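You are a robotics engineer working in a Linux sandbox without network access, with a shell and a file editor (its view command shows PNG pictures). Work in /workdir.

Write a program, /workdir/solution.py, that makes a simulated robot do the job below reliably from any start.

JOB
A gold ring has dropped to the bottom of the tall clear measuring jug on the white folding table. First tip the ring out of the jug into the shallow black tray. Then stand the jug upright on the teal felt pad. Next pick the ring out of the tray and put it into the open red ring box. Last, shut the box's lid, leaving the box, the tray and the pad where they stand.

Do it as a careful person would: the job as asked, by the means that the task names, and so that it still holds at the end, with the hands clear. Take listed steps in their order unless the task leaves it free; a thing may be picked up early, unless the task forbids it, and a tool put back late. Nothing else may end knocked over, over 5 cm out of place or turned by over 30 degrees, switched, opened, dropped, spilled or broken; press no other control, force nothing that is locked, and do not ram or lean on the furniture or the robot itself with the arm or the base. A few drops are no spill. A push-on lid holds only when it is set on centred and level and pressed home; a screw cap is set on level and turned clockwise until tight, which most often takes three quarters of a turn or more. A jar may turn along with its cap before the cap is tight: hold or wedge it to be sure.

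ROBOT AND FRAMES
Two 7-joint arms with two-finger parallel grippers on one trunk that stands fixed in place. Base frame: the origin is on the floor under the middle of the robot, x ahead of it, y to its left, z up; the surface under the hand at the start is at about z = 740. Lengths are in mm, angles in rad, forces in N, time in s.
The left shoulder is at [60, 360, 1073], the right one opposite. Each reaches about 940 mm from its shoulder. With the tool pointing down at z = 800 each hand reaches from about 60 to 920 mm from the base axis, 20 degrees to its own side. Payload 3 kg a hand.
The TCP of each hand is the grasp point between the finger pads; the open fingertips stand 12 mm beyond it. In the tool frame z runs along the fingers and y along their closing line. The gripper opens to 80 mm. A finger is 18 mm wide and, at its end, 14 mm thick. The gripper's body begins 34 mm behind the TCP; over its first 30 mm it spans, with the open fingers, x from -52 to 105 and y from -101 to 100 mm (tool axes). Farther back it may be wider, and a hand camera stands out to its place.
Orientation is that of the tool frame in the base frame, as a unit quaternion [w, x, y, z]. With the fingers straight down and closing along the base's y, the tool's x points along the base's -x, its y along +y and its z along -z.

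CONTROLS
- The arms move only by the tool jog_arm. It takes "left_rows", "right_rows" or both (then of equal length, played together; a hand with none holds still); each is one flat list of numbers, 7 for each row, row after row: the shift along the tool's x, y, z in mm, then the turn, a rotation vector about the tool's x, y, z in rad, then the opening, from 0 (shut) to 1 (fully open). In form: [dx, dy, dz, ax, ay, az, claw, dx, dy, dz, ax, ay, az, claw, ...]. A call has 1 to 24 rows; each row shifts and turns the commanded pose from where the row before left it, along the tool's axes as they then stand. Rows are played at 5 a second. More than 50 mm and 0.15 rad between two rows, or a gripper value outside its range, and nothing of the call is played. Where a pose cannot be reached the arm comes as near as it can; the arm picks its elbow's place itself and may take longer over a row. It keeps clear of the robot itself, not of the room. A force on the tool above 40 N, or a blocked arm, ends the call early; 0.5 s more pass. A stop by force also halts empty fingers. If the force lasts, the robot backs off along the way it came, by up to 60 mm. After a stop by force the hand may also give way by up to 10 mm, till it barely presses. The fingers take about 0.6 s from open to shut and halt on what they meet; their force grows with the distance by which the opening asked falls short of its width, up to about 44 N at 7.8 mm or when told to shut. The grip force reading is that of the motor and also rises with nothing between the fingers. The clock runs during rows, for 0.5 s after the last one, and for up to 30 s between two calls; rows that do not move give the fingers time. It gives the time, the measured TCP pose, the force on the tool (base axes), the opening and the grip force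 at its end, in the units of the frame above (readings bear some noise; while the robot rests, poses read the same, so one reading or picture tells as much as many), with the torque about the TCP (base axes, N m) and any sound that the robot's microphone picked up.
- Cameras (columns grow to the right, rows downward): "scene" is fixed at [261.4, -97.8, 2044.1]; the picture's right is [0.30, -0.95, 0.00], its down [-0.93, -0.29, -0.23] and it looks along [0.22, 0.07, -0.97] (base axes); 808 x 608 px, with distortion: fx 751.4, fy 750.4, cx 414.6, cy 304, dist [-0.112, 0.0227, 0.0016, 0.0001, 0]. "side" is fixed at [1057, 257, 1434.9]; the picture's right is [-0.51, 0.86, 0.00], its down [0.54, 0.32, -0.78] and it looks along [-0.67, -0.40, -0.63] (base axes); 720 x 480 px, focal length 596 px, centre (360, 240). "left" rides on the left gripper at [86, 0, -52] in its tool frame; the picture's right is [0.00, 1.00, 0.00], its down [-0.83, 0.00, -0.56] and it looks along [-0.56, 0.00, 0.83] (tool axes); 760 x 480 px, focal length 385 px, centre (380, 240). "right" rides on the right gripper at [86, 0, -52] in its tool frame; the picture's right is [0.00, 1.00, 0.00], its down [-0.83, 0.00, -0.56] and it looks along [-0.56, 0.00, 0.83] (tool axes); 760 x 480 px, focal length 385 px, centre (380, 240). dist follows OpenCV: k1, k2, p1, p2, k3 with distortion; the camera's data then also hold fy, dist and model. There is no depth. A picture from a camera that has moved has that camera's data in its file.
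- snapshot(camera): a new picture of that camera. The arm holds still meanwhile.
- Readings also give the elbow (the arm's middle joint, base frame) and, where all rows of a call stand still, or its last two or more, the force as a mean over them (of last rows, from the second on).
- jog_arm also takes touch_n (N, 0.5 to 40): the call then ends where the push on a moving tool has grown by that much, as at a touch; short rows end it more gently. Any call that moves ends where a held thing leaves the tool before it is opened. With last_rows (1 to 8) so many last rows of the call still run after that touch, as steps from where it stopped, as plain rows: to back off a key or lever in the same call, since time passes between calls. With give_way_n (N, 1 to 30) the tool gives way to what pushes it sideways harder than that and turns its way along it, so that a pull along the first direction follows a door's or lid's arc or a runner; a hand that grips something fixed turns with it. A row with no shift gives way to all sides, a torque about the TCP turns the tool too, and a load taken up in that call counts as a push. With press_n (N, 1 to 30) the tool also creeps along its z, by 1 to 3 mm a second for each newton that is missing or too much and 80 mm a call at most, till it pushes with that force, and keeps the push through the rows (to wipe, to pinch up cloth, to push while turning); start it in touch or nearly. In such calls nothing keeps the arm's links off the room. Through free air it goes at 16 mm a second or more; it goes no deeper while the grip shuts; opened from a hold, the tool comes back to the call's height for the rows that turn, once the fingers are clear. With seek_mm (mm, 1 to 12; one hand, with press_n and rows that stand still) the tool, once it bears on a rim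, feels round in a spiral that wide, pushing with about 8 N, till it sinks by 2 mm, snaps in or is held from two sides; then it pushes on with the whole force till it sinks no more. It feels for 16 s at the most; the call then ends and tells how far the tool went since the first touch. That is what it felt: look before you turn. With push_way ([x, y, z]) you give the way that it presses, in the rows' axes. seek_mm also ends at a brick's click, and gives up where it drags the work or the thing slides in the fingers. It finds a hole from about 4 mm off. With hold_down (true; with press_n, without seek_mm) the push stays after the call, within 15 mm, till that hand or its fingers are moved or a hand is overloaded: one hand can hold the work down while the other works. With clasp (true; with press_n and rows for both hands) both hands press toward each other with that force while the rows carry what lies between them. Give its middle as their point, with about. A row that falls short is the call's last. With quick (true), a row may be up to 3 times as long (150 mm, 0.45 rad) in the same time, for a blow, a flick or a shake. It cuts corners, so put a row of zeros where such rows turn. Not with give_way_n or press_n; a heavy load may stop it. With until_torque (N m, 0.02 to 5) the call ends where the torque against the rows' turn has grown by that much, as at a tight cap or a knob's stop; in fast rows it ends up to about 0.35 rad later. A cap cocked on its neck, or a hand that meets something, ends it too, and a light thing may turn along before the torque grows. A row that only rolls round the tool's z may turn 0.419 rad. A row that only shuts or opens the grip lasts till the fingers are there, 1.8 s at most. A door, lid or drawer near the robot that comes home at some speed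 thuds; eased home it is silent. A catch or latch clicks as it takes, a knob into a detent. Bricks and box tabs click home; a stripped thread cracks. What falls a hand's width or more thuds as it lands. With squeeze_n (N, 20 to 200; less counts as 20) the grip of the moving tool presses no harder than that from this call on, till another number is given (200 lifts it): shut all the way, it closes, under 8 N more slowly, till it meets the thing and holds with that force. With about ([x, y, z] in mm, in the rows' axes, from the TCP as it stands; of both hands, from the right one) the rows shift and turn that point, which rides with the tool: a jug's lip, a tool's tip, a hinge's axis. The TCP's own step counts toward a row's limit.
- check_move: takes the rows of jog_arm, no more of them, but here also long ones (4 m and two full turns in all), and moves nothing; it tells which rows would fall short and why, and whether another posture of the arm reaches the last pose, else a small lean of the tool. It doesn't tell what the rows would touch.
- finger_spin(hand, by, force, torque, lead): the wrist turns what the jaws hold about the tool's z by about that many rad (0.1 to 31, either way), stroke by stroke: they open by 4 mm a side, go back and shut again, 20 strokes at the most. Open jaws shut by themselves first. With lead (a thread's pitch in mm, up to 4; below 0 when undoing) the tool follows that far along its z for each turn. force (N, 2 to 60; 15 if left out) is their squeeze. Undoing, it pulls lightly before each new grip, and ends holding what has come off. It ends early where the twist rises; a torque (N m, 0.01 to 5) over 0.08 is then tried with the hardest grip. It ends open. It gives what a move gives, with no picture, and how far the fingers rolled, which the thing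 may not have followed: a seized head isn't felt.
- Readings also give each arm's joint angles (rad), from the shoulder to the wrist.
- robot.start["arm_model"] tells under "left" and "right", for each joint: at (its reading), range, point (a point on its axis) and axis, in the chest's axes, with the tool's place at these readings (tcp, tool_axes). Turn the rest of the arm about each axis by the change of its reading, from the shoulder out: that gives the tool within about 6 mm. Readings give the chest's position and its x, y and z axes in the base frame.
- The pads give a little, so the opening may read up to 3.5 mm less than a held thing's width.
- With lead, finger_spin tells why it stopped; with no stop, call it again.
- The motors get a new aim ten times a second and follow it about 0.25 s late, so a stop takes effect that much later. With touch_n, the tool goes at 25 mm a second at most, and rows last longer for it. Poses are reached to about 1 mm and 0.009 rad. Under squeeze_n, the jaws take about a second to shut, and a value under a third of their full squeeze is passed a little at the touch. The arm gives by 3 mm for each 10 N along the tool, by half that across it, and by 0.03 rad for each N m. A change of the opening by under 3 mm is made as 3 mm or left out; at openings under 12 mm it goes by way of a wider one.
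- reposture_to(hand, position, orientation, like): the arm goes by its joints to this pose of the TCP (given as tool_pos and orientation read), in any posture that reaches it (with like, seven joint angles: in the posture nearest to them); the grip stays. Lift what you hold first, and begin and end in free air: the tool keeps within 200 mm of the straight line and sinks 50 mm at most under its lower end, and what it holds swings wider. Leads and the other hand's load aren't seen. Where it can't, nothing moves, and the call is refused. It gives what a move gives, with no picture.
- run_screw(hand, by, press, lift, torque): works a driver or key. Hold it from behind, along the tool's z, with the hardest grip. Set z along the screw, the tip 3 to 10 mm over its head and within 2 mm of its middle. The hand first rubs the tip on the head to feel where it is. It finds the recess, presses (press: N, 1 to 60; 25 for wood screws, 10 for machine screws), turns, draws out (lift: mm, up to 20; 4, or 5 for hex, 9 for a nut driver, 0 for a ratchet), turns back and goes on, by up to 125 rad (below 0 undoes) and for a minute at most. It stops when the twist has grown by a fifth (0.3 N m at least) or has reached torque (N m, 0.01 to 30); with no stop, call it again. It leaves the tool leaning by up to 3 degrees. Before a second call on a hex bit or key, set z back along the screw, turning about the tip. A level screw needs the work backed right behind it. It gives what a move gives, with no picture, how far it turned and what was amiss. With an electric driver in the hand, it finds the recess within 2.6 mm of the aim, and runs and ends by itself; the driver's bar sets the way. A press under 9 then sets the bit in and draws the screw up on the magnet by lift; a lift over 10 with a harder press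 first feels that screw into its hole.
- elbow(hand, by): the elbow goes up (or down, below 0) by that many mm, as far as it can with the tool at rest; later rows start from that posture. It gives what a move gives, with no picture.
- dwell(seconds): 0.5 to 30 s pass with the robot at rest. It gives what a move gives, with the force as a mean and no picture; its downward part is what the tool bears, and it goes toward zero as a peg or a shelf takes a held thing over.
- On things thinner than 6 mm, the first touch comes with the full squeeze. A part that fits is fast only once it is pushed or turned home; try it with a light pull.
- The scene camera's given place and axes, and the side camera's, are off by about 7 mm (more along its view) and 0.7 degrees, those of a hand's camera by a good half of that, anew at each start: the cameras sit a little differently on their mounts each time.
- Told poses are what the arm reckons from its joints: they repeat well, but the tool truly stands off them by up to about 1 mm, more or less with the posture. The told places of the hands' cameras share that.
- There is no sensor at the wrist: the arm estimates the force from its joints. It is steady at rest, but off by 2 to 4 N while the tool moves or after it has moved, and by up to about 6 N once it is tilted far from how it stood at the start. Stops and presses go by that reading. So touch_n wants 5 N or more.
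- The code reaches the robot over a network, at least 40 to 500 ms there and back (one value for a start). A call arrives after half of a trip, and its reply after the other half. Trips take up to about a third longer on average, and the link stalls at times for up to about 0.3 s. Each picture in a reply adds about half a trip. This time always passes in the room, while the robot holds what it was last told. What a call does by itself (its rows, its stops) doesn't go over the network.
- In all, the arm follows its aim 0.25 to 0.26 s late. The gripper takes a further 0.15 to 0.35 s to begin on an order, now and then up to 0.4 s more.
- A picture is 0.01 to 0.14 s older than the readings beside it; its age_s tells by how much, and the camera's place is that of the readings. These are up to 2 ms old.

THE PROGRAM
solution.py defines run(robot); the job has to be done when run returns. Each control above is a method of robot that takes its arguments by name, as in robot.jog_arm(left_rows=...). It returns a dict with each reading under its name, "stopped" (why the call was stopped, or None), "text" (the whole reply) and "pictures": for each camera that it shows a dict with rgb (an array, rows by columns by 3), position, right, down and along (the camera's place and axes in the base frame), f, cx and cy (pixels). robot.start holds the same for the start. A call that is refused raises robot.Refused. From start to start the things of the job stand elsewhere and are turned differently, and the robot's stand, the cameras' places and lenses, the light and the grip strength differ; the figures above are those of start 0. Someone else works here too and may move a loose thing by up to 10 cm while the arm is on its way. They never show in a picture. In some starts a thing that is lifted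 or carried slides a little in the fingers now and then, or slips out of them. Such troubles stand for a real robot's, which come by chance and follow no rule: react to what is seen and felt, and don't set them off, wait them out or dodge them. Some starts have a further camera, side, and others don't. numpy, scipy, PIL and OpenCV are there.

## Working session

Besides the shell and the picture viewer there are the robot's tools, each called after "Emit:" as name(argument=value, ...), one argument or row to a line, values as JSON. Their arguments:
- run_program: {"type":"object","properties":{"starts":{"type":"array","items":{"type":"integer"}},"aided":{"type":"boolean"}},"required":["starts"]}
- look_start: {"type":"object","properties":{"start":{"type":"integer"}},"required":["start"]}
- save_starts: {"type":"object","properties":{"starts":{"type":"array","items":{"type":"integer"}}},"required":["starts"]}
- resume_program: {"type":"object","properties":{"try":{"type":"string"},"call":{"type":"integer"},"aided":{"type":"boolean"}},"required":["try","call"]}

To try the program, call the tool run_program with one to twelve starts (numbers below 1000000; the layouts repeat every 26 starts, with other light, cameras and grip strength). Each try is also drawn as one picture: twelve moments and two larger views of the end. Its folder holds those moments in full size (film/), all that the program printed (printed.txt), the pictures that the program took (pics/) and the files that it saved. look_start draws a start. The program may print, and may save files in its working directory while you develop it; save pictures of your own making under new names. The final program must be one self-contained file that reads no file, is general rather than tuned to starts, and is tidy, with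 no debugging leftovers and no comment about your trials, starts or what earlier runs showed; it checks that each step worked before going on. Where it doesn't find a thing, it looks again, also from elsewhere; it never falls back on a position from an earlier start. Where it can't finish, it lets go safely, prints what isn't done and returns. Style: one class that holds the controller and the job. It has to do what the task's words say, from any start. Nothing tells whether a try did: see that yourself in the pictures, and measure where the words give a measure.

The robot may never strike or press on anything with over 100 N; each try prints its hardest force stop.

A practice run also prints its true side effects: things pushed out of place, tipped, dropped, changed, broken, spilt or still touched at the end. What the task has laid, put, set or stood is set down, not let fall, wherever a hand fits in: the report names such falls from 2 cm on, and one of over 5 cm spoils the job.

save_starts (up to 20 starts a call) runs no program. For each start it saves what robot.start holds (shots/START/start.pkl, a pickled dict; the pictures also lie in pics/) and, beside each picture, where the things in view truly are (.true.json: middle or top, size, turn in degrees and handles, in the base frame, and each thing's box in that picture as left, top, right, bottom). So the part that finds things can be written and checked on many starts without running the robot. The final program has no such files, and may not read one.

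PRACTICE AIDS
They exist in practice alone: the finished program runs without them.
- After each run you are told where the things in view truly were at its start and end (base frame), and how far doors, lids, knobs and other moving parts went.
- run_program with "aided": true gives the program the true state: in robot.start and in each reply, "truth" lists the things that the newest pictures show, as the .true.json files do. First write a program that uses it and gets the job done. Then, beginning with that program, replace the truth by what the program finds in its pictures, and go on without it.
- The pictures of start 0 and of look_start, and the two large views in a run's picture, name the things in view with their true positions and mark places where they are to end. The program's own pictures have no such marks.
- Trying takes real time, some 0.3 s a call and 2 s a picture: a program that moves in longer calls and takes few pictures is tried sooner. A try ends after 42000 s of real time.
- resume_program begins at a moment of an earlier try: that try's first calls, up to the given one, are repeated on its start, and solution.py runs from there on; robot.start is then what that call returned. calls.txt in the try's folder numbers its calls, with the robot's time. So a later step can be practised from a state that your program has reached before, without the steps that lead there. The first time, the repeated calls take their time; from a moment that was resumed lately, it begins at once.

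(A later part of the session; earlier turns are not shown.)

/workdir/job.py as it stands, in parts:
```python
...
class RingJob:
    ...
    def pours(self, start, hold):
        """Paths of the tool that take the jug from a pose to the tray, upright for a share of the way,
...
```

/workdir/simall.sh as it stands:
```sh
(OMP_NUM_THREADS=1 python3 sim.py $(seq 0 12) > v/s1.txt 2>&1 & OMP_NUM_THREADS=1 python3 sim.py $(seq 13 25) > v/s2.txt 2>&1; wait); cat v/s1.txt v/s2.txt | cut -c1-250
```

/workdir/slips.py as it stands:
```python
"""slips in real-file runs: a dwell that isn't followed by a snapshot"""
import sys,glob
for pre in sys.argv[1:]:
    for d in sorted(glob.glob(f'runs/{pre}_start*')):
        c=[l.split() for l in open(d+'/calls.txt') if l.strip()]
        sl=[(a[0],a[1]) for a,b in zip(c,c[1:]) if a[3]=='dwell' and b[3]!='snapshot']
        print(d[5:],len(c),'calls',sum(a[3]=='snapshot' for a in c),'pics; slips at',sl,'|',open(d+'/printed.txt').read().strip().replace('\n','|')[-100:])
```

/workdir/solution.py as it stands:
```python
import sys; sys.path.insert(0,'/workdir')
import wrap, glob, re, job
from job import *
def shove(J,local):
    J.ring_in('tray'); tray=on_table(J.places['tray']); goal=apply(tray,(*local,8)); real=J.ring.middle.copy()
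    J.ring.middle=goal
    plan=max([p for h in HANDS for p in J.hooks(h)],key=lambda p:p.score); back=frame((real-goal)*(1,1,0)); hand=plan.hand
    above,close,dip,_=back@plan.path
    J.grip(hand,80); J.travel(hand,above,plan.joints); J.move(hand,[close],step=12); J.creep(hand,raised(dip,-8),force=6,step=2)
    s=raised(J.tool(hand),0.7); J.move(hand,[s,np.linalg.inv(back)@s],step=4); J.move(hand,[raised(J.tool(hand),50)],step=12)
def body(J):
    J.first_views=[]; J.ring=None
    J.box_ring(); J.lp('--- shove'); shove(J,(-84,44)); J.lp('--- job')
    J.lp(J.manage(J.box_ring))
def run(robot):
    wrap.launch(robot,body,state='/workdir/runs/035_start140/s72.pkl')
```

```bash
cd /workdir && sh simall.sh | awk 'NF<8 || /Error|Trace|no clear/' ; cp job.py solution.py && cp job.py job_v25.py
python3 -c "import solution"; grep -c . solution.py
```

```text
                  ~~~~^^^^^^^^^^^^^^
  File "/workdir/job.py", line 278, in tint
    red, green, blue = np.moveaxis(view.rgb, 2, 0)
                                   ^^^^^^^^
AttributeError: 'types.SimpleNamespace' object has no attribute 'rgb'

                  ~~~~^^^^^^^^^^^^^^
  File "/workdir/job.py", line 278, in tint
    red, green, blue = np.moveaxis(view.rgb, 2, 0)
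                                   ^^^^^^^^
AttributeError: 'types.SimpleNamespace' object has no attribute 'rgb'

                  ~~~~^^^^^^^^^^^^^^
  File "/workdir/job.py", line 278, in tint
    red, green, blue = np.moveaxis(view.rgb, 2, 0)
                                   ^^^^^^^^
AttributeError: 'types.SimpleNamespace' object has no attribute 'rgb'

                  ~~~~^^^^^^^^^^^^^^
  File "/workdir/job.py", line 278, in tint
    red, green, blue = np.moveaxis(view.rgb, 2, 0)
                                   ^^^^^^^^
AttributeError: 'types.SimpleNamespace' object has no attribute 'rgb'

                  ~~~~^^^^^^^^^^^^^^
  File "/workdir/job.py", line 278, in tint
    red, green, blue = np.moveaxis(view.rgb, 2, 0)
                                   ^^^^^^^^
AttributeError: 'types.SimpleNamespace' object has no attribute 'rgb'

                  ~~~~^^^^^^^^^^^^^^
  File "/workdir/job.py", line 278, in tint
    red, green, blue = np.moveaxis(view.rgb, 2, 0)
                                   ^^^^^^^^
AttributeError: 'types.SimpleNamespace' object has no attribute 'rgb'

                  ~~~~^^^^^^^^^^^^^^
  File "/workdir/job.py", line 278, in tint
    red, green, blue = np.moveaxis(view.rgb, 2, 0)
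                                   ^^^^^^^^
AttributeError: 'types.SimpleNamespace' object has no attribute 'rgb'

                  ~~~~^^^^^^^^^^^^^^
  File "/workdir/job.py", line 278, in tint
    red, green, blue = np.moveaxis(view.rgb, 2, 0)
                                   ^^^^^^^^
AttributeError: 'types.SimpleNamespace' object has no attribute 'rgb'

                  ~~~~^^^^^^^^^^^^^^
  File "/workdir/job.py", line 278, in tint
    red, green, blue = np.moveaxis(view.rgb, 2, 0)
                                   ^^^^^^^^
AttributeError: 'types.SimpleNamespace' object has no attribute 'rgb'

                  ~~~~^^^^^^^^^^^^^^
  File "/workdir/job.py", line 278, in tint
    red, green, blue = np.moveaxis(view.rgb, 2, 0)
                                   ^^^^^^^^
AttributeError: 'types.SimpleNamespace' object has no attribute 'rgb'

                  ~~~~^^^^^^^^^^^^^^
  File "/workdir/job.py", line 278, in tint
    red, green, blue = np.moveaxis(view.rgb, 2, 0)
                                   ^^^^^^^^
AttributeError: 'types.SimpleNamespace' object has no attribute 'rgb'

                  ~~~~^^^^^^^^^^^^^^
  File "/workdir/job.py", line 278, in tint
    red, green, blue = np.moveaxis(view.rgb, 2, 0)
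                                   ^^^^^^^^
AttributeError: 'types.SimpleNamespace' object has no attribute 'rgb'

                  ~~~~^^^^^^^^^^^^^^
  File "/workdir/job.py", line 278, in tint
    red, green, blue = np.moveaxis(view.rgb, 2, 0)
                                   ^^^^^^^^
AttributeError: 'types.SimpleNamespace' object has no attribute 'rgb'

                  ~~~~^^^^^^^^^^^^^^
  File "/workdir/job.py", line 278, in tint
    red, green, blue = np.moveaxis(view.rgb, 2, 0)
                                   ^^^^^^^^
AttributeError: 'types.SimpleNamespace' object has no attribute 'rgb'

                  ~~~~^^^^^^^^^^^^^^
  File "/workdir/job.py", line 278, in tint
    red, green, blue = np.moveaxis(view.rgb, 2, 0)
                                   ^^^^^^^^
AttributeError: 'types.SimpleNamespace' object has no attribute 'rgb'

                  ~~~~^^^^^^^^^^^^^^
  File "/workdir/job.py", line 278, in tint
    red, green, blue = np.moveaxis(view.rgb, 2, 0)
                                   ^^^^^^^^
AttributeError: 'types.SimpleNamespace' object has no attribute 'rgb'

                  ~~~~^^^^^^^^^^^^^^
  File "/workdir/job.py", line 278, in tint
    red, green, blue = np.moveaxis(view.rgb, 2, 0)
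                                   ^^^^^^^^
AttributeError: 'types.SimpleNamespace' object has no attribute 'rgb'

                  ~~~~^^^^^^^^^^^^^^
  File "/workdir/job.py", line 278, in tint
    red, green, blue = np.moveaxis(view.rgb, 2, 0)
                                   ^^^^^^^^
AttributeError: 'types.SimpleNamespace' object has no attribute 'rgb'

                  ~~~~^^^^^^^^^^^^^^
  File "/workdir/job.py", line 278, in tint
    red, green, blue = np.moveaxis(view.rgb, 2, 0)
                                   ^^^^^^^^
AttributeError: 'types.SimpleNamespace' object has no attribute 'rgb'

                  ~~~~^^^^^^^^^^^^^^
  File "/workdir/job.py", line 278, in tint
    red, green, blue = np.moveaxis(view.rgb, 2, 0)
                                   ^^^^^^^^
AttributeError: 'types.SimpleNamespace' object has no attribute 'rgb'

                  ~~~~^^^^^^^^^^^^^^
  File "/workdir/job.py", line 278, in tint
    red, green, blue = np.moveaxis(view.rgb, 2, 0)
                                   ^^^^^^^^
AttributeError: 'types.SimpleNamespace' object has no attribute 'rgb'

                  ~~~~^^^^^^^^^^^^^^
  File "/workdir/job.py", line 278, in tint
    red, green, blue = np.moveaxis(view.rgb, 2, 0)
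                                   ^^^^^^^^
AttributeError: 'types.SimpleNamespace' object has no attribute 'rgb'

                  ~~~~^^^^^^^^^^^^^^
  File "/workdir/job.py", line 278, in tint
    red, green, blue = np.moveaxis(view.rgb, 2, 0)
                                   ^^^^^^^^
AttributeError: 'types.SimpleNamespace' object has no attribute 'rgb'

                  ~~~~^^^^^^^^^^^^^^
  File "/workdir/job.py", line 278, in tint
    red, green, blue = np.moveaxis(view.rgb, 2, 0)
                                   ^^^^^^^^
AttributeError: 'types.SimpleNamespace' object has no attribute 'rgb'

                  ~~~~^^^^^^^^^^^^^^
  File "/workdir/job.py", line 278, in tint
    red, green, blue = np.moveaxis(view.rgb, 2, 0)
                                   ^^^^^^^^
AttributeError: 'types.SimpleNamespace' object has no attribute 'rgb'

                  ~~~~^^^^^^^^^^^^^^
  File "/workdir/job.py", line 278, in tint
    red, green, blue = np.moveaxis(view.rgb, 2, 0)
                                   ^^^^^^^^
AttributeError: 'types.SimpleNamespace' object has no attribute 'rgb'

                  ~~~~^^^^^^^^^^^^^^
  File "/workdir/job.py", line 278, in tint
    red, green, blue = np.moveaxis(view.rgb, 2, 0)
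                                   ^^^^^^^^
AttributeError: 'types.SimpleNamespace' object has no attribute 'rgb'

                  ~~~~^^^^^^^^^^^^^^
  File "/workdir/job.py", line 278, in tint
    red, green, blue = np.moveaxis(view.rgb, 2, 0)
                                   ^^^^^^^^
AttributeError: 'types.SimpleNamespace' object has no attribute 'rgb'

                  ~~~~^^^^^^^^^^^^^^
  File "/workdir/job.py", line 278, in tint
    red, green, blue = np.moveaxis(view.rgb, 2, 0)
                                   ^^^^^^^^
AttributeError: 'types.SimpleNamespace' object has no attribute 'rgb'

                  ~~~~^^^^^^^^^^^^^^
  File "/workdir/job.py", line 278, in tint
    red, green, blue = np.moveaxis(view.rgb, 2, 0)
                                   ^^^^^^^^
AttributeError: 'types.SimpleNamespace' object has no attribute 'rgb'

                  ~~~~^^^^^^^^^^^^^^
  File "/workdir/job.py", line 278, in tint
    red, green, blue = np.moveaxis(view.rgb, 2, 0)
                                   ^^^^^^^^
AttributeError: 'types.SimpleNamespace' object has no attribute 'rgb'

                  ~~~~^^^^^^^^^^^^^^
  File "/workdir/job.py", line 278, in tint
    red, green, blue = np.moveaxis(view.rgb, 2, 0)
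                                   ^^^^^^^^
AttributeError: 'types.SimpleNamespace' object has no attribute 'rgb'

                  ~~~~^^^^^^^^^^^^^^
  File "/workdir/job.py", line 278, in tint
    red, green, blue = np.moveaxis(view.rgb, 2, 0)
                                   ^^^^^^^^
AttributeError: 'types.SimpleNamespace' object has no attribute 'rgb'

                  ~~~~^^^^^^^^^^^^^^
  File "/workdir/job.py", line 278, in tint
    red, green, blue = np.moveaxis(view.rgb, 2, 0)
                                   ^^^^^^^^
AttributeError: 'types.SimpleNamespace' object has no attribute 'rgb'

                  ~~~~^^^^^^^^^^^^^^
  File "/workdir/job.py", line 278, in tint
    red, green, blue = np.moveaxis(view.rgb, 2, 0)
                                   ^^^^^^^^
AttributeError: 'types.SimpleNamespace' object has no attribute 'rgb'

                  ~~~~^^^^^^^^^^^^^^
  File "/workdir/job.py", line 278, in tint
    red, green, blue = np.moveaxis(view.rgb, 2, 0)
                                   ^^^^^^^^
AttributeError: 'types.SimpleNamespace' object has no attribute 'rgb'

                  ~~~~^^^^^^^^^^^^^^
  File "/workdir/job.py", line 278, in tint
    red, green, blue = np.moveaxis(view.rgb, 2, 0)
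                                   ^^^^^^^^
AttributeError: 'types.SimpleNamespace' object has no attribute 'rgb'

                  ~~~~^^^^^^^^^^^^^^
  File "/workdir/job.py", line 278, in tint
    red, green, blue = np.moveaxis(view.rgb, 2, 0)
                                   ^^^^^^^^
AttributeError: 'types.SimpleNamespace' object has no attribute 'rgb'

                  ~~~~^^^^^^^^^^^^^^
  File "/workdir/job.py", line 278, in tint
    red, green, blue = np.moveaxis(view.rgb, 2, 0)
                                   ^^^^^^^^
AttributeError: 'types.SimpleNamespace' object has no attribute 'rgb'

                  ~~~~^^^^^^^^^^^^^^
  File "/workdir/job.py", line 278, in tint
    red, green, blue = np.moveaxis(view.rgb, 2, 0)
                                   ^^^^^^^^
AttributeError: 'types.SimpleNamespace' object has no attribute 'rgb'

                  ~~~~^^^^^^^^^^^^^^
  File "/workdir/job.py", line 278, in tint
    red, green, blue = np.moveaxis(view.rgb, 2, 0)
                                   ^^^^^^^^
AttributeError: 'types.SimpleNamespace' object has no attribute 'rgb'

                  ~~~~^^^^^^^^^^^^^^
  File "/workdir/job.py", line 278, in tint
    red, green, blue = np.moveaxis(view.rgb, 2, 0)
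                                   ^^^^^^^^
AttributeError: 'types.SimpleNamespace' object has no attribute 'rgb'

                  ~~~~^^^^^^^^^^^^^^
  File "/workdir/job.py", line 278, in tint
    red, green, blue = np.moveaxis(view.rgb, 2, 0)
                                   ^^^^^^^^
AttributeError: 'types.SimpleNamespace' object has no attribute 'rgb'

                  ~~~~^^^^^^^^^^^^^^
  File "/workdir/job.py", line 278, in tint
    red, green, blue = np.moveaxis(view.rgb, 2, 0)
                                   ^^^^^^^^
AttributeError: 'types.SimpleNamespace' object has no attribute 'rgb'

                  ~~~~^^^^^^^^^^^^^^
  File "/workdir/job.py", line 278, in tint
    red, green, blue = np.moveaxis(view.rgb, 2, 0)
                                   ^^^^^^^^
AttributeError: 'types.SimpleNamespace' object has no attribute 'rgb'

                  ~~~~^^^^^^^^^^^^^^
  File "/workdir/job.py", line 278, in tint
    red, green, blue = np.moveaxis(view.rgb, 2, 0)
                                   ^^^^^^^^
AttributeError: 'types.SimpleNamespace' object has no attribute 'rgb'

                  ~~~~^^^^^^^^^^^^^^
  File "/workdir/job.py", line 278, in tint
    red, green, blue = np.moveaxis(view.rgb, 2, 0)
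                                   ^^^^^^^^
AttributeError: 'types.SimpleNamespace' object has no attribute 'rgb'

                  ~~~~^^^^^^^^^^^^^^
  File "/workdir/job.py", line 278, in tint
    red, green, blue = np.moveaxis(view.rgb, 2, 0)
                                   ^^^^^^^^
AttributeError: 'types.SimpleNamespace' object has no attribute 'rgb'

                  ~~~~^^^^^^^^^^^^^^
  File "/workdir/job.py", line 278, in tint
    red, green, blue = np.moveaxis(view.rgb, 2, 0)
                                   ^^^^^^^^
AttributeError: 'types.SimpleNamespace' object has no attribute 'rgb'

                  ~~~~^^^^^^^^^^^^^^
  File "/workdir/job.py", line 278, in tint
    red, green, blue = np.moveaxis(view.rgb, 2, 0)
                                   ^^^^^^^^
AttributeError: 'types.SimpleNamespace' object has no attribute 'rgb'

                  ~~~~^^^^^^^^^^^^^^
  File "/workdir/job.py", line 278, in tint
    red, green, blue = np.moveaxis(view.rgb, 2, 0)
                                   ^^^^^^^^
AttributeError: 'types.SimpleNamespace' object has no attribute 'rgb'

                  ~~~~^^^^^^^^^^^^^^
  File "/workdir/job.py", line 278, in tint
    red, green, blue = np.moveaxis(view.rgb, 2, 0)
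                                   ^^^^^^^^
AttributeError: 'types.SimpleNamespace' object has no attribute 'rgb'

                  ~~~~^^^^^^^^^^^^^^
  File "/workdir/job.py", line 278, in tint
    red, green, blue = np.moveaxis(view.rgb, 2, 0)
                                   ^^^^^^^^
AttributeError: 'types.SimpleNamespace' object has no attribute 'rgb'

                  ~~~~^^^^^^^^^^^^^^
  File "/workdir/job.py", line 278, in tint
    red, green, blue = np.moveaxis(view.rgb, 2, 0)
                                   ^^^^^^^^
AttributeError: 'types.SimpleNamespace' object has no attribute 'rgb'

                  ~~~~^^^^^^^^^^^^^^
  File "/workdir/job.py", line 278, in tint
    red, green, blue = np.moveaxis(view.rgb, 2, 0)
                                   ^^^^^^^^
AttributeError: 'types.SimpleNamespace' object has no attribute 'rgb'

                  ~~~~^^^^^^^^^^^^^^
  File "/workdir/job.py", line 278, in tint
    red, green, blue = np.moveaxis(view.rgb, 2, 0)
                                   ^^^^^^^^
AttributeError: 'types.SimpleNamespace' object has no attribute 'rgb'

                  ~~~~^^^^^^^^^^^^^^
  File "/workdir/job.py", line 278, in tint
    red, green, blue = np.moveaxis(view.rgb, 2, 0)
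                                   ^^^^^^^^
AttributeError: 'types.SimpleNamespace' object has no attribute 'rgb'

                  ~~~~^^^^^^^^^^^^^^
  File "/workdir/job.py", line 278, in tint
    red, green, blue = np.moveaxis(view.rgb, 2, 0)
                                   ^^^^^^^^
AttributeError: 'types.SimpleNamespace' object has no attribute 'rgb'

                  ~~~~^^^^^^^^^^^^^^
  File "/workdir/job.py", line 278, in tint
    red, green, blue = np.moveaxis(view.rgb, 2, 0)
                                   ^^^^^^^^
AttributeError: 'types.SimpleNamespace' object has no attribute 'rgb'

                  ~~~~^^^^^^^^^^^^^^
  File "/workdir/job.py", line 278, in tint
    red, green, blue = np.moveaxis(view.rgb, 2, 0)
                                   ^^^^^^^^
AttributeError: 'types.SimpleNamespace' object has no attribute 'rgb'

                  ~~~~^^^^^^^^^^^^^^
  File "/workdir/job.py", line 278, in tint
    red, green, blue = np.moveaxis(view.rgb, 2, 0)
                                   ^^^^^^^^
AttributeError: 'types.SimpleNamespace' object has no attribute 'rgb'

                  ~~~~^^^^^^^^^^^^^^
  File "/workdir/job.py", line 278, in tint
    red, green, blue = np.moveaxis(view.rgb, 2, 0)
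                                   ^^^^^^^^
AttributeError: 'types.SimpleNamespace' object has no attribute 'rgb'

                  ~~~~^^^^^^^^^^^^^^
  File "/workdir/job.py", line 278, in tint
    red, green, blue = np.moveaxis(view.rgb, 2, 0)
                                   ^^^^^^^^
AttributeError: 'types.SimpleNamespace' object has no attribute 'rgb'

                  ~~~~^^^^^^^^^^^^^^
  File "/workdir/job.py", line 278, in tint
    red, green, blue = np.moveaxis(view.rgb, 2, 0)
                                   ^^^^^^^^
AttributeError: 'types.SimpleNamespace' object has no attribute 'rgb'

                  ~~~~^^^^^^^^^^^^^^
  File "/workdir/job.py", line 278, in tint
    red, green, blue = np.moveaxis(view.rgb, 2, 0)
                                   ^^^^^^^^
AttributeError: 'types.SimpleNamespace' object has no attribute 'rgb'

                  ~~~~^^^^^^^^^^^^^^
  File "/workdir/job.py", line 278, in tint
    red, green, blue = np.moveaxis(view.rgb, 2, 0)
                                   ^^^^^^^^
AttributeError: 'types.SimpleNamespace' object has no attribute 'rgb'

                  ~~~~^^^^^^^^^^^^^^
  File "/workdir/job.py", line 278, in tint
    red, green, blue = np.moveaxis(view.rgb, 2, 0)
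                                   ^^^^^^^^
AttributeError: 'types.SimpleNamespace' object has no attribute 'rgb'

                  ~~~~^^^^^^^^^^^^^^
  File "/workdir/job.py", line 278, in tint
    red, green, blue = np.moveaxis(view.rgb, 2, 0)
                                   ^^^^^^^^
AttributeError: 'types.SimpleNamespace' object has no attribute 'rgb'

                  ~~~~^^^^^^^^^^^^^^
  File "/workdir/job.py", line 278, in tint
    red, green, blue = np.moveaxis(view.rgb, 2, 0)
                                   ^^^^^^^^
AttributeError: 'types.SimpleNamespace' object has no attribute 'rgb'

                  ~~~~^^^^^^^^^^^^^^
  File "/workdir/job.py", line 278, in tint
    red, green, blue = np.moveaxis(view.rgb, 2, 0)
                                   ^^^^^^^^
AttributeError: 'types.SimpleNamespace' object has no attribute 'rgb'

                  ~~~~^^^^^^^^^^^^^^
  File "/workdir/job.py", line 278, in tint
    red, green, blue = np.moveaxis(view.rgb, 2, 0)
                                   ^^^^^^^^
AttributeError: 'types.SimpleNamespace' object has no attribute 'rgb'

                  ~~~~^^^^^^^^^^^^^^
  File "/workdir/job.py", line 278, in tint
    red, green, blue = np.moveaxis(view.rgb, 2, 0)
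                                   ^^^^^^^^
AttributeError: 'types.SimpleNamespace' object has no attribute 'rgb'

                  ~~~~^^^^^^^^^^^^^^
  File "/workdir/job.py", line 278, in tint
    red, green, blue = np.moveaxis(view.rgb, 2, 0)
                                   ^^^^^^^^
AttributeError: 'types.SimpleNamespace' object has no attribute 'rgb'

                  ~~~~^^^^^^^^^^^^^^
  File "/workdir/job.py", line 278, in tint
    red, green, blue = np.moveaxis(view.rgb, 2, 0)
                                   ^^^^^^^^
AttributeError: 'types.SimpleNamespace' object has no attribute 'rgb'

                  ~~~~^^^^^^^^^^^^^^
  File "/workdir/job.py", line 278, in tint
    red, green, blue = np.moveaxis(view.rgb, 2, 0)
                                   ^^^^^^^^
AttributeError: 'types.SimpleNamespace' object has no attribute 'rgb'

                  ~~~~^^^^^^^^^^^^^^
  File "/workdir/job.py", line 278, in tint
    red, green, blue = np.moveaxis(view.rgb, 2, 0)
                                   ^^^^^^^^
AttributeError: 'types.SimpleNamespace' object has no attribute 'rgb'

                  ~~~~^^^^^^^^^^^^^^
  File "/workdir/job.py", line 278, in tint
    red, green, blue = np.moveaxis(view.rgb, 2, 0)
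                                   ^^^^^^^^
AttributeError: 'types.SimpleNamespace' object has no attribute 'rgb'

                  ~~~~^^^^^^^^^^^^^^
  File "/workdir/job.py", line 278, in tint
    red, green, blue = np.moveaxis(view.rgb, 2, 0)
                                   ^^^^^^^^
AttributeError: 'types.SimpleNamespace' object has no attribute 'rgb'

1343
```

Emit:
run_program(
  starts=[142,143,144,145,146,147,148,149,150,151,152,153],
)

```text
start 142: the program ran to its end; ended at 313 s after 143 calls; force stops 0; side effects: none; picture: runs/040_start142/film.png
truly, at the start (base frame, mm): measuring jug middle [580.0, 115.0, 800.0], turned -90.0 degrees; parts tray middle [454.0, -215.0, 752.0], turned 80.0 degrees; felt sleeve middle [432.0, 136.0, 743.0], turned -16.0 degrees; ring middle [577.0, 130.0, 748.0], turned -90.0 degrees; ring box middle [699.0, 21.0, 754.0], turned -166.0 degrees; ring box lid middle [710.0, -23.0, 798.0], turned to 100.0 degrees (shut 0.0, open 100.0); suede bag middle [856.0, -141.0, 879.0], turned -150.0 degrees; round bag middle [830.0, -286.0, 829.0], turned -80.0 degrees; open wax tin middle [770.0, 165.0, 747.0], turned -90.0 degrees; foundation bottle cap middle [850.0, 5.0, 828.0], turned -90.0 degrees; polishing cloth middle [705.0, -413.0, 741.0], its own corners [[633.0, -213.0, 741.0], [650.0, -610.0, 742.0], [768.0, -611.0, 741.0], [751.0, -214.0, 741.0]], 100% lying open; foundation bottle middle [850.0, 5.0, 787.0], turned -90.0 degrees
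truly, at the end (base frame, mm): measuring jug middle [417.0, 135.0, 806.0], turned -179.0 degrees; parts tray middle [454.0, -215.0, 752.0], turned 80.0 degrees; felt sleeve middle [432.0, 136.0, 743.0], turned -16.0 degrees; ring middle [699.0, 17.0, 755.0], turned 162.0 degrees; ring box middle [700.0, 19.0, 754.0], turned -167.0 degrees; ring box lid middle [700.0, 19.0, 777.0], turned to -0.0 degrees (shut 0.0, open 100.0)
truly, parts that move: ring box lid turns from 0 (shut) to 100 (open) degrees: 100 at the start, -0 to 100 on the way, -0 at the end; powder compact lid turns from 0 (shut) to 115 (open) degrees: -0 at the start, -0 to -0 on the way, -0 at the end
The job is done.

start 143: the program ran to its end; ended at 313 s after 130 calls; force stops 0; side effects: none; picture: runs/040_start143/film.png
truly, at the start (base frame, mm): measuring jug middle [630.0, 65.0, 800.0], turned -90.0 degrees; parts tray middle [551.0, -292.0, 752.0], turned 81.0 degrees; felt sleeve middle [495.0, 50.0, 743.0], turned -90.0 degrees; ring middle [627.0, 80.0, 748.0], turned -90.0 degrees; ring box middle [802.0, 23.0, 754.0], turned -69.0 degrees; ring box lid middle [844.0, 39.0, 798.0], turned to 100.0 degrees (shut 0.0, open 100.0); round bag middle [880.0, -336.0, 829.0], turned -80.0 degrees; polishing cloth middle [755.0, -463.0, 741.0], its own corners [[683.0, -263.0, 741.0], [700.0, -660.0, 742.0], [818.0, -661.0, 741.0], [801.0, -264.0, 741.0]], 100% lying open; suede bag middle [906.0, -191.0, 879.0], turned -150.0 degrees; open wax tin middle [820.0, 115.0, 747.0], turned -90.0 degrees
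truly, at the end (base frame, mm): measuring jug middle [469.0, 53.0, 806.0], turned 164.0 degrees; parts tray middle [551.0, -292.0, 752.0], turned 81.0 degrees; felt sleeve middle [492.0, 50.0, 743.0], turned -90.0 degrees; ring middle [798.0, 21.0, 755.0], turned 142.0 degrees; ring box middle [803.0, 25.0, 754.0], turned -69.0 degrees; ring box lid middle [803.0, 25.0, 777.0], turned to -0.0 degrees (shut 0.0, open 100.0)
truly, parts that move: ring box lid turns from 0 (shut) to 100 (open) degrees: 100 at the start, -0 to 100 on the way, -0 at the end; powder compact lid turns from 0 (shut) to 115 (open) degrees: -0 at the start, -0 to -0 on the way, -0 at the end
The job is done.

start 144: the program ran to its end; ended at 288 s after 125 calls; force stops 0; side effects: none; picture: runs/040_start144/film.png
truly, at the start (base frame, mm): measuring jug middle [630.0, 115.0, 800.0], turned -90.0 degrees; parts tray middle [559.0, -199.0, 752.0], turned 145.0 degrees; felt sleeve middle [495.0, 100.0, 743.0], turned -90.0 degrees; ring middle [627.0, 130.0, 748.0], turned -90.0 degrees; ring box middle [815.0, 30.0, 754.0], turned 6.0 degrees; ring box lid middle [810.0, 75.0, 798.0], turned to 100.0 degrees (shut 0.0, open 100.0)
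truly, at the end (base frame, mm): measuring jug middle [491.0, 94.0, 806.0], turned -90.0 degrees; parts tray middle [559.0, -199.0, 752.0], turned 145.0 degrees; felt sleeve middle [495.0, 100.0, 743.0], turned -90.0 degrees; ring middle [816.0, 29.0, 756.0], turned -120.0 degrees; ring box middle [814.0, 32.0, 754.0], turned 7.0 degrees; ring box lid middle [814.0, 32.0, 777.0], turned to -0.0 degrees (shut 0.0, open 100.0)
truly, parts that move: ring box lid turns from 0 (shut) to 100 (open) degrees: 100 at the start, -0 to 100 on the way, -0 at the end; powder compact lid turns from 0 (shut) to 115 (open) degrees: -0 at the start, -0 to -0 on the way, -0 at the end; tall chest top right drawer slides from 0 (shut) to 281 (open) mm: 0 at the start, 0 to 0 on the way, 0 at the end; tall chest second right drawer slides from 0 (shut) to 281 (open) mm: 0 at the start, 0 to 0 on the way, 0 at the end
The job is done.

start 145: the program ran to its end; ended at 282 s after 131 calls; force stops 0; side effects: none; picture: runs/040_start145/film.png
truly, at the start (base frame, mm): measuring jug middle [630.0, 165.0, 800.0], turned -90.0 degrees; parts tray middle [510.0, -150.0, 752.0], turned -114.0 degrees; felt sleeve middle [495.0, 150.0, 743.0], turned -90.0 degrees; ring middle [627.0, 180.0, 748.0], turned -90.0 degrees; ring box middle [790.0, 104.0, 754.0], turned 166.0 degrees; ring box lid middle [779.0, 60.0, 798.0], turned to 100.0 degrees (shut 0.0, open 100.0); suede bag middle [906.0, -91.0, 879.0], turned -150.0 degrees; round bag middle [880.0, -236.0, 829.0], turned -80.0 degrees; foundation bottle cap middle [900.0, 55.0, 828.0], turned -90.0 degrees; polishing cloth middle [755.0, -363.0, 741.0], its own corners [[683.0, -163.0, 741.0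], [700.0, -560.0, 742.0], [818.0, -561.0, 741.0], [801.0, -164.0, 741.0]], 100% lying open
truly, at the end (base frame, mm): measuring jug middle [502.0, 144.0, 806.0], turned -45.0 degrees; parts tray middle [510.0, -150.0, 752.0], turned -114.0 degrees; felt sleeve middle [495.0, 150.0, 743.0], turned -90.0 degrees; ring middle [791.0, 104.0, 755.0], turned -171.0 degrees; ring box middle [790.0, 104.0, 754.0], turned 166.0 degrees; ring box lid middle [790.0, 104.0, 777.0], turned to -0.0 degrees (shut 0.0, open 100.0)
truly, parts that move: ring box lid turns from 0 (shut) to 100 (open) degrees: 100 at the start, -0 to 100 on the way, -0 at the end; powder compact lid turns from 0 (shut) to 115 (open) degrees: -0 at the start, -0 to -0 on the way, -0 at the end
The job is done.

start 146: the program ran to its end; ended at 286 s after 124 calls; force stops 0; side effects: none; picture: runs/040_start146/film.png
truly, at the start (base frame, mm): measuring jug middle [430.0, 115.0, 800.0], turned -90.0 degrees; parts tray middle [314.0, -87.0, 752.0], turned 160.0 degrees; felt sleeve middle [286.0, 127.0, 743.0], turned 12.0 degrees; ring middle [427.0, 130.0, 748.0], turned -90.0 degrees; ring box middle [703.0, 79.0, 754.0], turned 88.0 degrees; ring box lid middle [658.0, 80.0, 798.0], turned to 100.0 degrees (shut 0.0, open 100.0); suede bag middle [706.0, -141.0, 879.0], turned -150.0 degrees; foundation bottle cap middle [700.0, 5.0, 828.0], turned -90.0 degrees; round bag middle [680.0, -285.0, 829.0], turned -80.0 degrees; foundation bottle middle [700.0, 5.0, 787.0], turned -90.0 degrees; perfume bottle cap middle [820.0, -12.0, 827.0], turned -80.0 degrees; open wax tin middle [620.0, 165.0, 747.0], turned -90.0 degrees; wax sponge middle [720.0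, 175.0, 753.0]
truly, at the end (base frame, mm): measuring jug middle [291.0, 115.0, 806.0], turned -75.0 degrees; parts tray middle [314.0, -87.0, 752.0], turned 160.0 degrees; felt sleeve middle [286.0, 127.0, 743.0], turned 12.0 degrees; ring middle [704.0, 76.0, 755.0], turned 148.0 degrees; ring box middle [703.0, 82.0, 754.0], turned 88.0 degrees; ring box lid middle [703.0, 82.0, 777.0], turned to -0.0 degrees (shut 0.0, open 100.0); leather lotion bottle cap middle [550.0, -840.0, 843.0], turned -90.0 degrees
truly, parts that move: ring box lid turns from 0 (shut) to 100 (open) degrees: 100 at the start, -0 to 100 on the way, -0 at the end; powder compact lid turns from 0 (shut) to 115 (open) degrees: -0 at the start, -0 to -0 on the way, -0 at the end
The job is done.

start 147: the program ran to its end; ended at 265 s after 124 calls; force stops 0; side effects: none; picture: runs/040_start147/film.png
truly, at the start (base frame, mm): measuring jug middle [630.0, 65.0, 800.0], turned -90.0 degrees; parts tray middle [556.0, -303.0, 752.0], turned -89.0 degrees; felt sleeve middle [495.0, 50.0, 743.0], turned -90.0 degrees; ring middle [627.0, 80.0, 748.0], turned -90.0 degrees; ring box middle [716.0, -160.0, 754.0], turned 3.0 degrees; ring box lid middle [713.0, -115.0, 798.0], turned to 100.0 degrees (shut 0.0, open 100.0); open wax tin middle [820.0, 115.0, 747.0], turned -90.0 degrees; foundation bottle cap middle [900.0, -45.0, 828.0], turned -90.0 degrees
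truly, at the end (base frame, mm): measuring jug middle [483.0, 51.0, 806.0], turned 165.0 degrees; parts tray middle [556.0, -303.0, 752.0], turned -89.0 degrees; felt sleeve middle [495.0, 50.0, 743.0], turned -90.0 degrees; ring middle [716.0, -162.0, 756.0], turned -134.0 degrees; ring box middle [715.0, -160.0, 754.0], turned 4.0 degrees; ring box lid middle [715.0, -160.0, 777.0], turned to -0.0 degrees (shut 0.0, open 100.0)
truly, parts that move: ring box lid turns from 0 (shut) to 100 (open) degrees: 100 at the start, -0 to 100 on the way, -0 at the end; powder compact lid turns from 0 (shut) to 115 (open) degrees: -0 at the start, -0 to -0 on the way, -0 at the end
The job is done.

start 148: the program ran to its end; ended at 319 s after 127 calls; force stops 0; side effects: none; picture: runs/040_start148/film.png
truly, at the start (base frame, mm): measuring jug middle [630.0, 165.0, 800.0], turned -90.0 degrees; parts tray middle [531.0, -112.0, 752.0], turned 22.0 degrees; felt sleeve middle [495.0, 150.0, 743.0], turned -90.0 degrees; ring middle [627.0, 180.0, 748.0], turned -90.0 degrees; ring box middle [699.0, -43.0, 754.0], turned -94.0 degrees; ring box lid middle [744.0, -46.0, 798.0], turned to 100.0 degrees (shut 0.0, open 100.0); polishing cloth middle [755.0, -363.0, 741.0], its own corners [[683.0, -163.0, 741.0], [700.0, -560.0, 742.0], [818.0, -561.0, 741.0], [801.0, -164.0, 741.0]], 100% lying open; round bag middle [880.0, -236.0, 829.0], turned -80.0 degrees; open wax tin middle [820.0, 215.0, 747.0], turned -90.0 degrees
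truly, at the end (base frame, mm): measuring jug middle [490.0, 149.0, 806.0], turned -180.0 degrees; parts tray middle [531.0, -112.0, 752.0], turned 22.0 degrees; felt sleeve middle [496.0, 150.0, 743.0], turned -90.0 degrees; ring middle [701.0, -46.0, 755.0], turned -126.0 degrees; ring box middle [699.0, -44.0, 754.0], turned -94.0 degrees; ring box lid middle [699.0, -44.0, 777.0], turned to -0.0 degrees (shut 0.0, open 100.0)
truly, parts that move: ring box lid turns from 0 (shut) to 100 (open) degrees: 100 at the start, -0 to 100 on the way, -0 at the end; powder compact lid turns from 0 (shut) to 115 (open) degrees: -0 at the start, -0 to -0 on the way, -0 at the end
The job is done.

start 149: the program ran to its end; ended at 290 s after 126 calls; force stops 0; side effects: none; picture: runs/040_start149/film.png
truly, at the start (base frame, mm): measuring jug middle [580.0, 165.0, 800.0], turned -90.0 degrees; parts tray middle [531.0, -278.0, 752.0], turned 84.0 degrees; felt sleeve middle [445.0, 150.0, 743.0], turned -90.0 degrees; ring middle [577.0, 180.0, 748.0], turned -90.0 degrees; ring box middle [510.0, -35.0, 754.0], turned 146.0 degrees; ring box lid middle [485.0, -73.0, 798.0], turned to 100.0 degrees (shut 0.0, open 100.0); polishing cloth middle [705.0, -363.0, 741.0], its own corners [[633.0, -163.0, 741.0], [650.0, -560.0, 742.0], [768.0, -561.0, 741.0], [751.0, -164.0, 741.0]], 100% lying open; round bag middle [830.0, -236.0, 829.0], turned -80.0 degrees; open wax tin middle [770.0, 215.0, 747.0], turned -90.0 degrees; suede bag middle [856.0, -91.0, 879.0], turned -150.0 degrees
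truly, at the end (base frame, mm): measuring jug middle [458.0, 142.0, 806.0], turned -29.0 degrees; parts tray middle [531.0, -278.0, 752.0], turned 84.0 degrees; felt sleeve middle [445.0, 150.0, 743.0], turned -90.0 degrees; ring middle [511.0, -33.0, 755.0], turned -137.0 degrees; ring box middle [511.0, -35.0, 754.0], turned 146.0 degrees; ring box lid middle [511.0, -35.0, 777.0], turned to -0.0 degrees (shut 0.0, open 100.0)
truly, parts that move: ring box lid turns from 0 (shut) to 100 (open) degrees: 100 at the start, -0 to 100 on the way, -0 at the end; powder compact lid turns from 0 (shut) to 115 (open) degrees: -0 at the start, -0 to -0 on the way, -0 at the end
The job is done.

start 150: the program ran to its end; ended at 283 s after 127 calls; force stops 0; side effects: none; picture: runs/040_start150/film.png
truly, at the start (base frame, mm): measuring jug middle [680.0, 115.0, 800.0], turned -90.0 degrees; parts tray middle [580.0, -311.0, 752.0], turned 88.0 degrees; felt sleeve middle [545.0, 100.0, 743.0], turned -90.0 degrees; ring middle [677.0, 130.0, 748.0], turned -90.0 degrees; ring box middle [814.0, 55.0, 754.0], turned 135.0 degrees; ring box lid middle [782.0, 23.0, 798.0], turned to 100.0 degrees (shut 0.0, open 100.0)
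truly, at the end (base frame, mm): measuring jug middle [524.0, 90.0, 806.0], turned -165.0 degrees; parts tray middle [580.0, -311.0, 752.0], turned 88.0 degrees; felt sleeve middle [545.0, 100.0, 743.0], turned -90.0 degrees; ring middle [808.0, 52.0, 755.0], turned -19.0 degrees; ring box middle [807.0, 52.0, 754.0], turned 132.0 degrees; ring box lid middle [807.0, 52.0, 777.0], turned to -0.0 degrees (shut 0.0, open 100.0)
truly, parts that move: ring box lid turns from 0 (shut) to 100 (open) degrees: 100 at the start, -0 to 100 on the way, -0 at the end; powder compact lid turns from 0 (shut) to 115 (open) degrees: -0 at the start, -0 to -0 on the way, -0 at the end
The job is done.

start 151: the program ran to its end; ended at 291 s after 126 calls; force stops 0; side effects: none; picture: runs/040_start151/film.png
truly, at the start (base frame, mm): measuring jug middle [630.0, 165.0, 800.0], turned -90.0 degrees; parts tray middle [544.0, -55.0, 752.0], turned 138.0 degrees; felt sleeve middle [495.0, 150.0, 743.0], turned -90.0 degrees; ring middle [627.0, 180.0, 748.0], turned -90.0 degrees; ring box middle [803.0, 108.0, 754.0], turned -21.0 degrees; ring box lid middle [819.0, 150.0, 798.0], turned to 100.0 degrees (shut 0.0, open 100.0); round bag middle [880.0, -236.0, 829.0], turned -80.0 degrees; suede bag middle [906.0, -91.0, 879.0], turned -150.0 degrees; polishing cloth middle [755.0, -363.0, 741.0], its own corners [[683.0, -163.0, 741.0], [700.0, -560.0, 742.0], [818.0, -561.0, 741.0], [801.0, -164.0, 741.0]], 100% lying open
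truly, at the end (base frame, mm): measuring jug middle [502.0, 136.0, 806.0], turned -75.0 degrees; parts tray middle [544.0, -55.0, 752.0], turned 138.0 degrees; felt sleeve middle [495.0, 150.0, 743.0], turned -90.0 degrees; ring middle [805.0, 106.0, 756.0], turned -3.0 degrees; ring box middle [803.0, 108.0, 754.0], turned -20.0 degrees; ring box lid middle [803.0, 108.0, 777.0], turned to -0.0 degrees (shut 0.0, open 100.0)
truly, parts that move: ring box lid turns from 0 (shut) to 100 (open) degrees: 100 at the start, -0 to 100 on the way, -0 at the end; powder compact lid turns from 0 (shut) to 115 (open) degrees: -0 at the start, -0 to -0 on the way, -0 at the end
The job is done.

start 152: the program ran to its end; ended at 313 s after 127 calls; force stops 0; side effects: none; picture: runs/040_start152/film.png
truly, at the start (base frame, mm): measuring jug middle [580.0, 165.0, 800.0], turned -90.0 degrees; parts tray middle [506.0, -93.0, 752.0], turned 125.0 degrees; felt sleeve middle [445.0, 150.0, 743.0], turned -90.0 degrees; ring middle [577.0, 180.0, 748.0], turned -90.0 degrees; ring box middle [673.0, 10.0, 754.0], turned -142.0 degrees; ring box lid middle [701.0, -26.0, 798.0], turned to 100.0 degrees (shut 0.0, open 100.0); open wax tin middle [770.0, 215.0, 747.0], turned -90.0 degrees; suede bag middle [856.0, -91.0, 879.0], turned -150.0 degrees; foundation bottle cap middle [850.0, 55.0, 828.0], turned -90.0 degrees
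truly, at the end (base frame, mm): measuring jug middle [437.0, 140.0, 806.0], turned -120.0 degrees; parts tray middle [506.0, -93.0, 752.0], turned 125.0 degrees; felt sleeve middle [445.0, 150.0, 743.0], turned -90.0 degrees; ring middle [673.0, 13.0, 755.0], turned -112.0 degrees; ring box middle [673.0, 10.0, 754.0], turned -142.0 degrees; ring box lid middle [673.0, 10.0, 777.0], turned to -0.0 degrees (shut 0.0, open 100.0)
truly, parts that move: ring box lid turns from 0 (shut) to 100 (open) degrees: 100 at the start, -0 to 100 on the way, -0 at the end; powder compact lid turns from 0 (shut) to 115 (open) degrees: -0 at the start, -0 to -0 on the way, -0 at the end
The job is done.

start 153: the program ran to its end; ended at 245 s after 127 calls; force stops 0; side effects: none; picture: runs/040_start153/film.png
truly, at the start (base frame, mm): measuring jug middle [680.0, 115.0, 800.0], turned -90.0 degrees; parts tray middle [599.0, -164.0, 752.0], turned 53.0 degrees; felt sleeve middle [545.0, 100.0, 743.0], turned -90.0 degrees; ring middle [677.0, 130.0, 748.0], turned -90.0 degrees; ring box middle [819.0, 74.0, 754.0], turned -51.0 degrees; ring box lid middle [854.0, 102.0, 798.0], turned to 100.0 degrees (shut 0.0, open 100.0); suede bag middle [956.0, -141.0, 879.0], turned -150.0 degrees; round bag middle [930.0, -286.0, 829.0], turned -80.0 degrees; polishing cloth middle [805.0, -413.0, 741.0], its own corners [[733.0, -214.0, 741.0], [750.0, -610.0, 742.0], [868.0, -611.0, 741.0], [851.0, -214.0, 741.0]], 100% lying open
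truly, at the end (base frame, mm): measuring jug middle [529.0, 102.0, 806.0], turned 165.0 degrees; parts tray middle [599.0, -164.0, 752.0], turned 53.0 degrees; felt sleeve middle [545.0, 100.0, 743.0], turned -90.0 degrees; ring middle [810.0, 67.0, 755.0], turned 159.0 degrees; ring box middle [817.0, 74.0, 754.0], turned -50.0 degrees; ring box lid middle [817.0, 74.0, 777.0], turned to -0.0 degrees (shut 0.0, open 100.0)
truly, parts that move: ring box lid turns from 0 (shut) to 100 (open) degrees: 100 at the start, -0 to 100 on the way, -0 at the end; powder compact lid turns from 0 (shut) to 115 (open) degrees: -0 at the start, -0 to -0 on the way, -0 at the end
The job is done.
```

```bash
cd /workdir && cmp job.py solution.py && echo same && wc -l solution.py && python3 slips.py 040 2>&1 | tail -40; ls runs | tail -14
```

```text
same
1576 solution.py
040_start142 143 calls 27 pics; slips at [] | The job is done.
040_start143 130 calls 26 pics; slips at [] | The job is done.
040_start144 125 calls 25 pics; slips at [] | The job is done.
040_start145 131 calls 26 pics; slips at [] | The job is done.
040_start146 124 calls 25 pics; slips at [] | The job is done.
040_start147 124 calls 25 pics; slips at [] | The job is done.
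040_start148 127 calls 25 pics; slips at [] | The job is done.
040_start149 126 calls 25 pics; slips at [] | The job is done.
040_start150 127 calls 25 pics; slips at [] | The job is done.
040_start151 126 calls 25 pics; slips at [] | The job is done.
040_start152 127 calls 25 pics; slips at [] | The job is done.
040_start153 127 calls 25 pics; slips at [] | The job is done.
038_start140
039_start140
040_start142
040_start143
040_start144
040_start145
040_start146
040_start147
040_start148
040_start149
040_start150
040_start151
040_start152
040_start153
```

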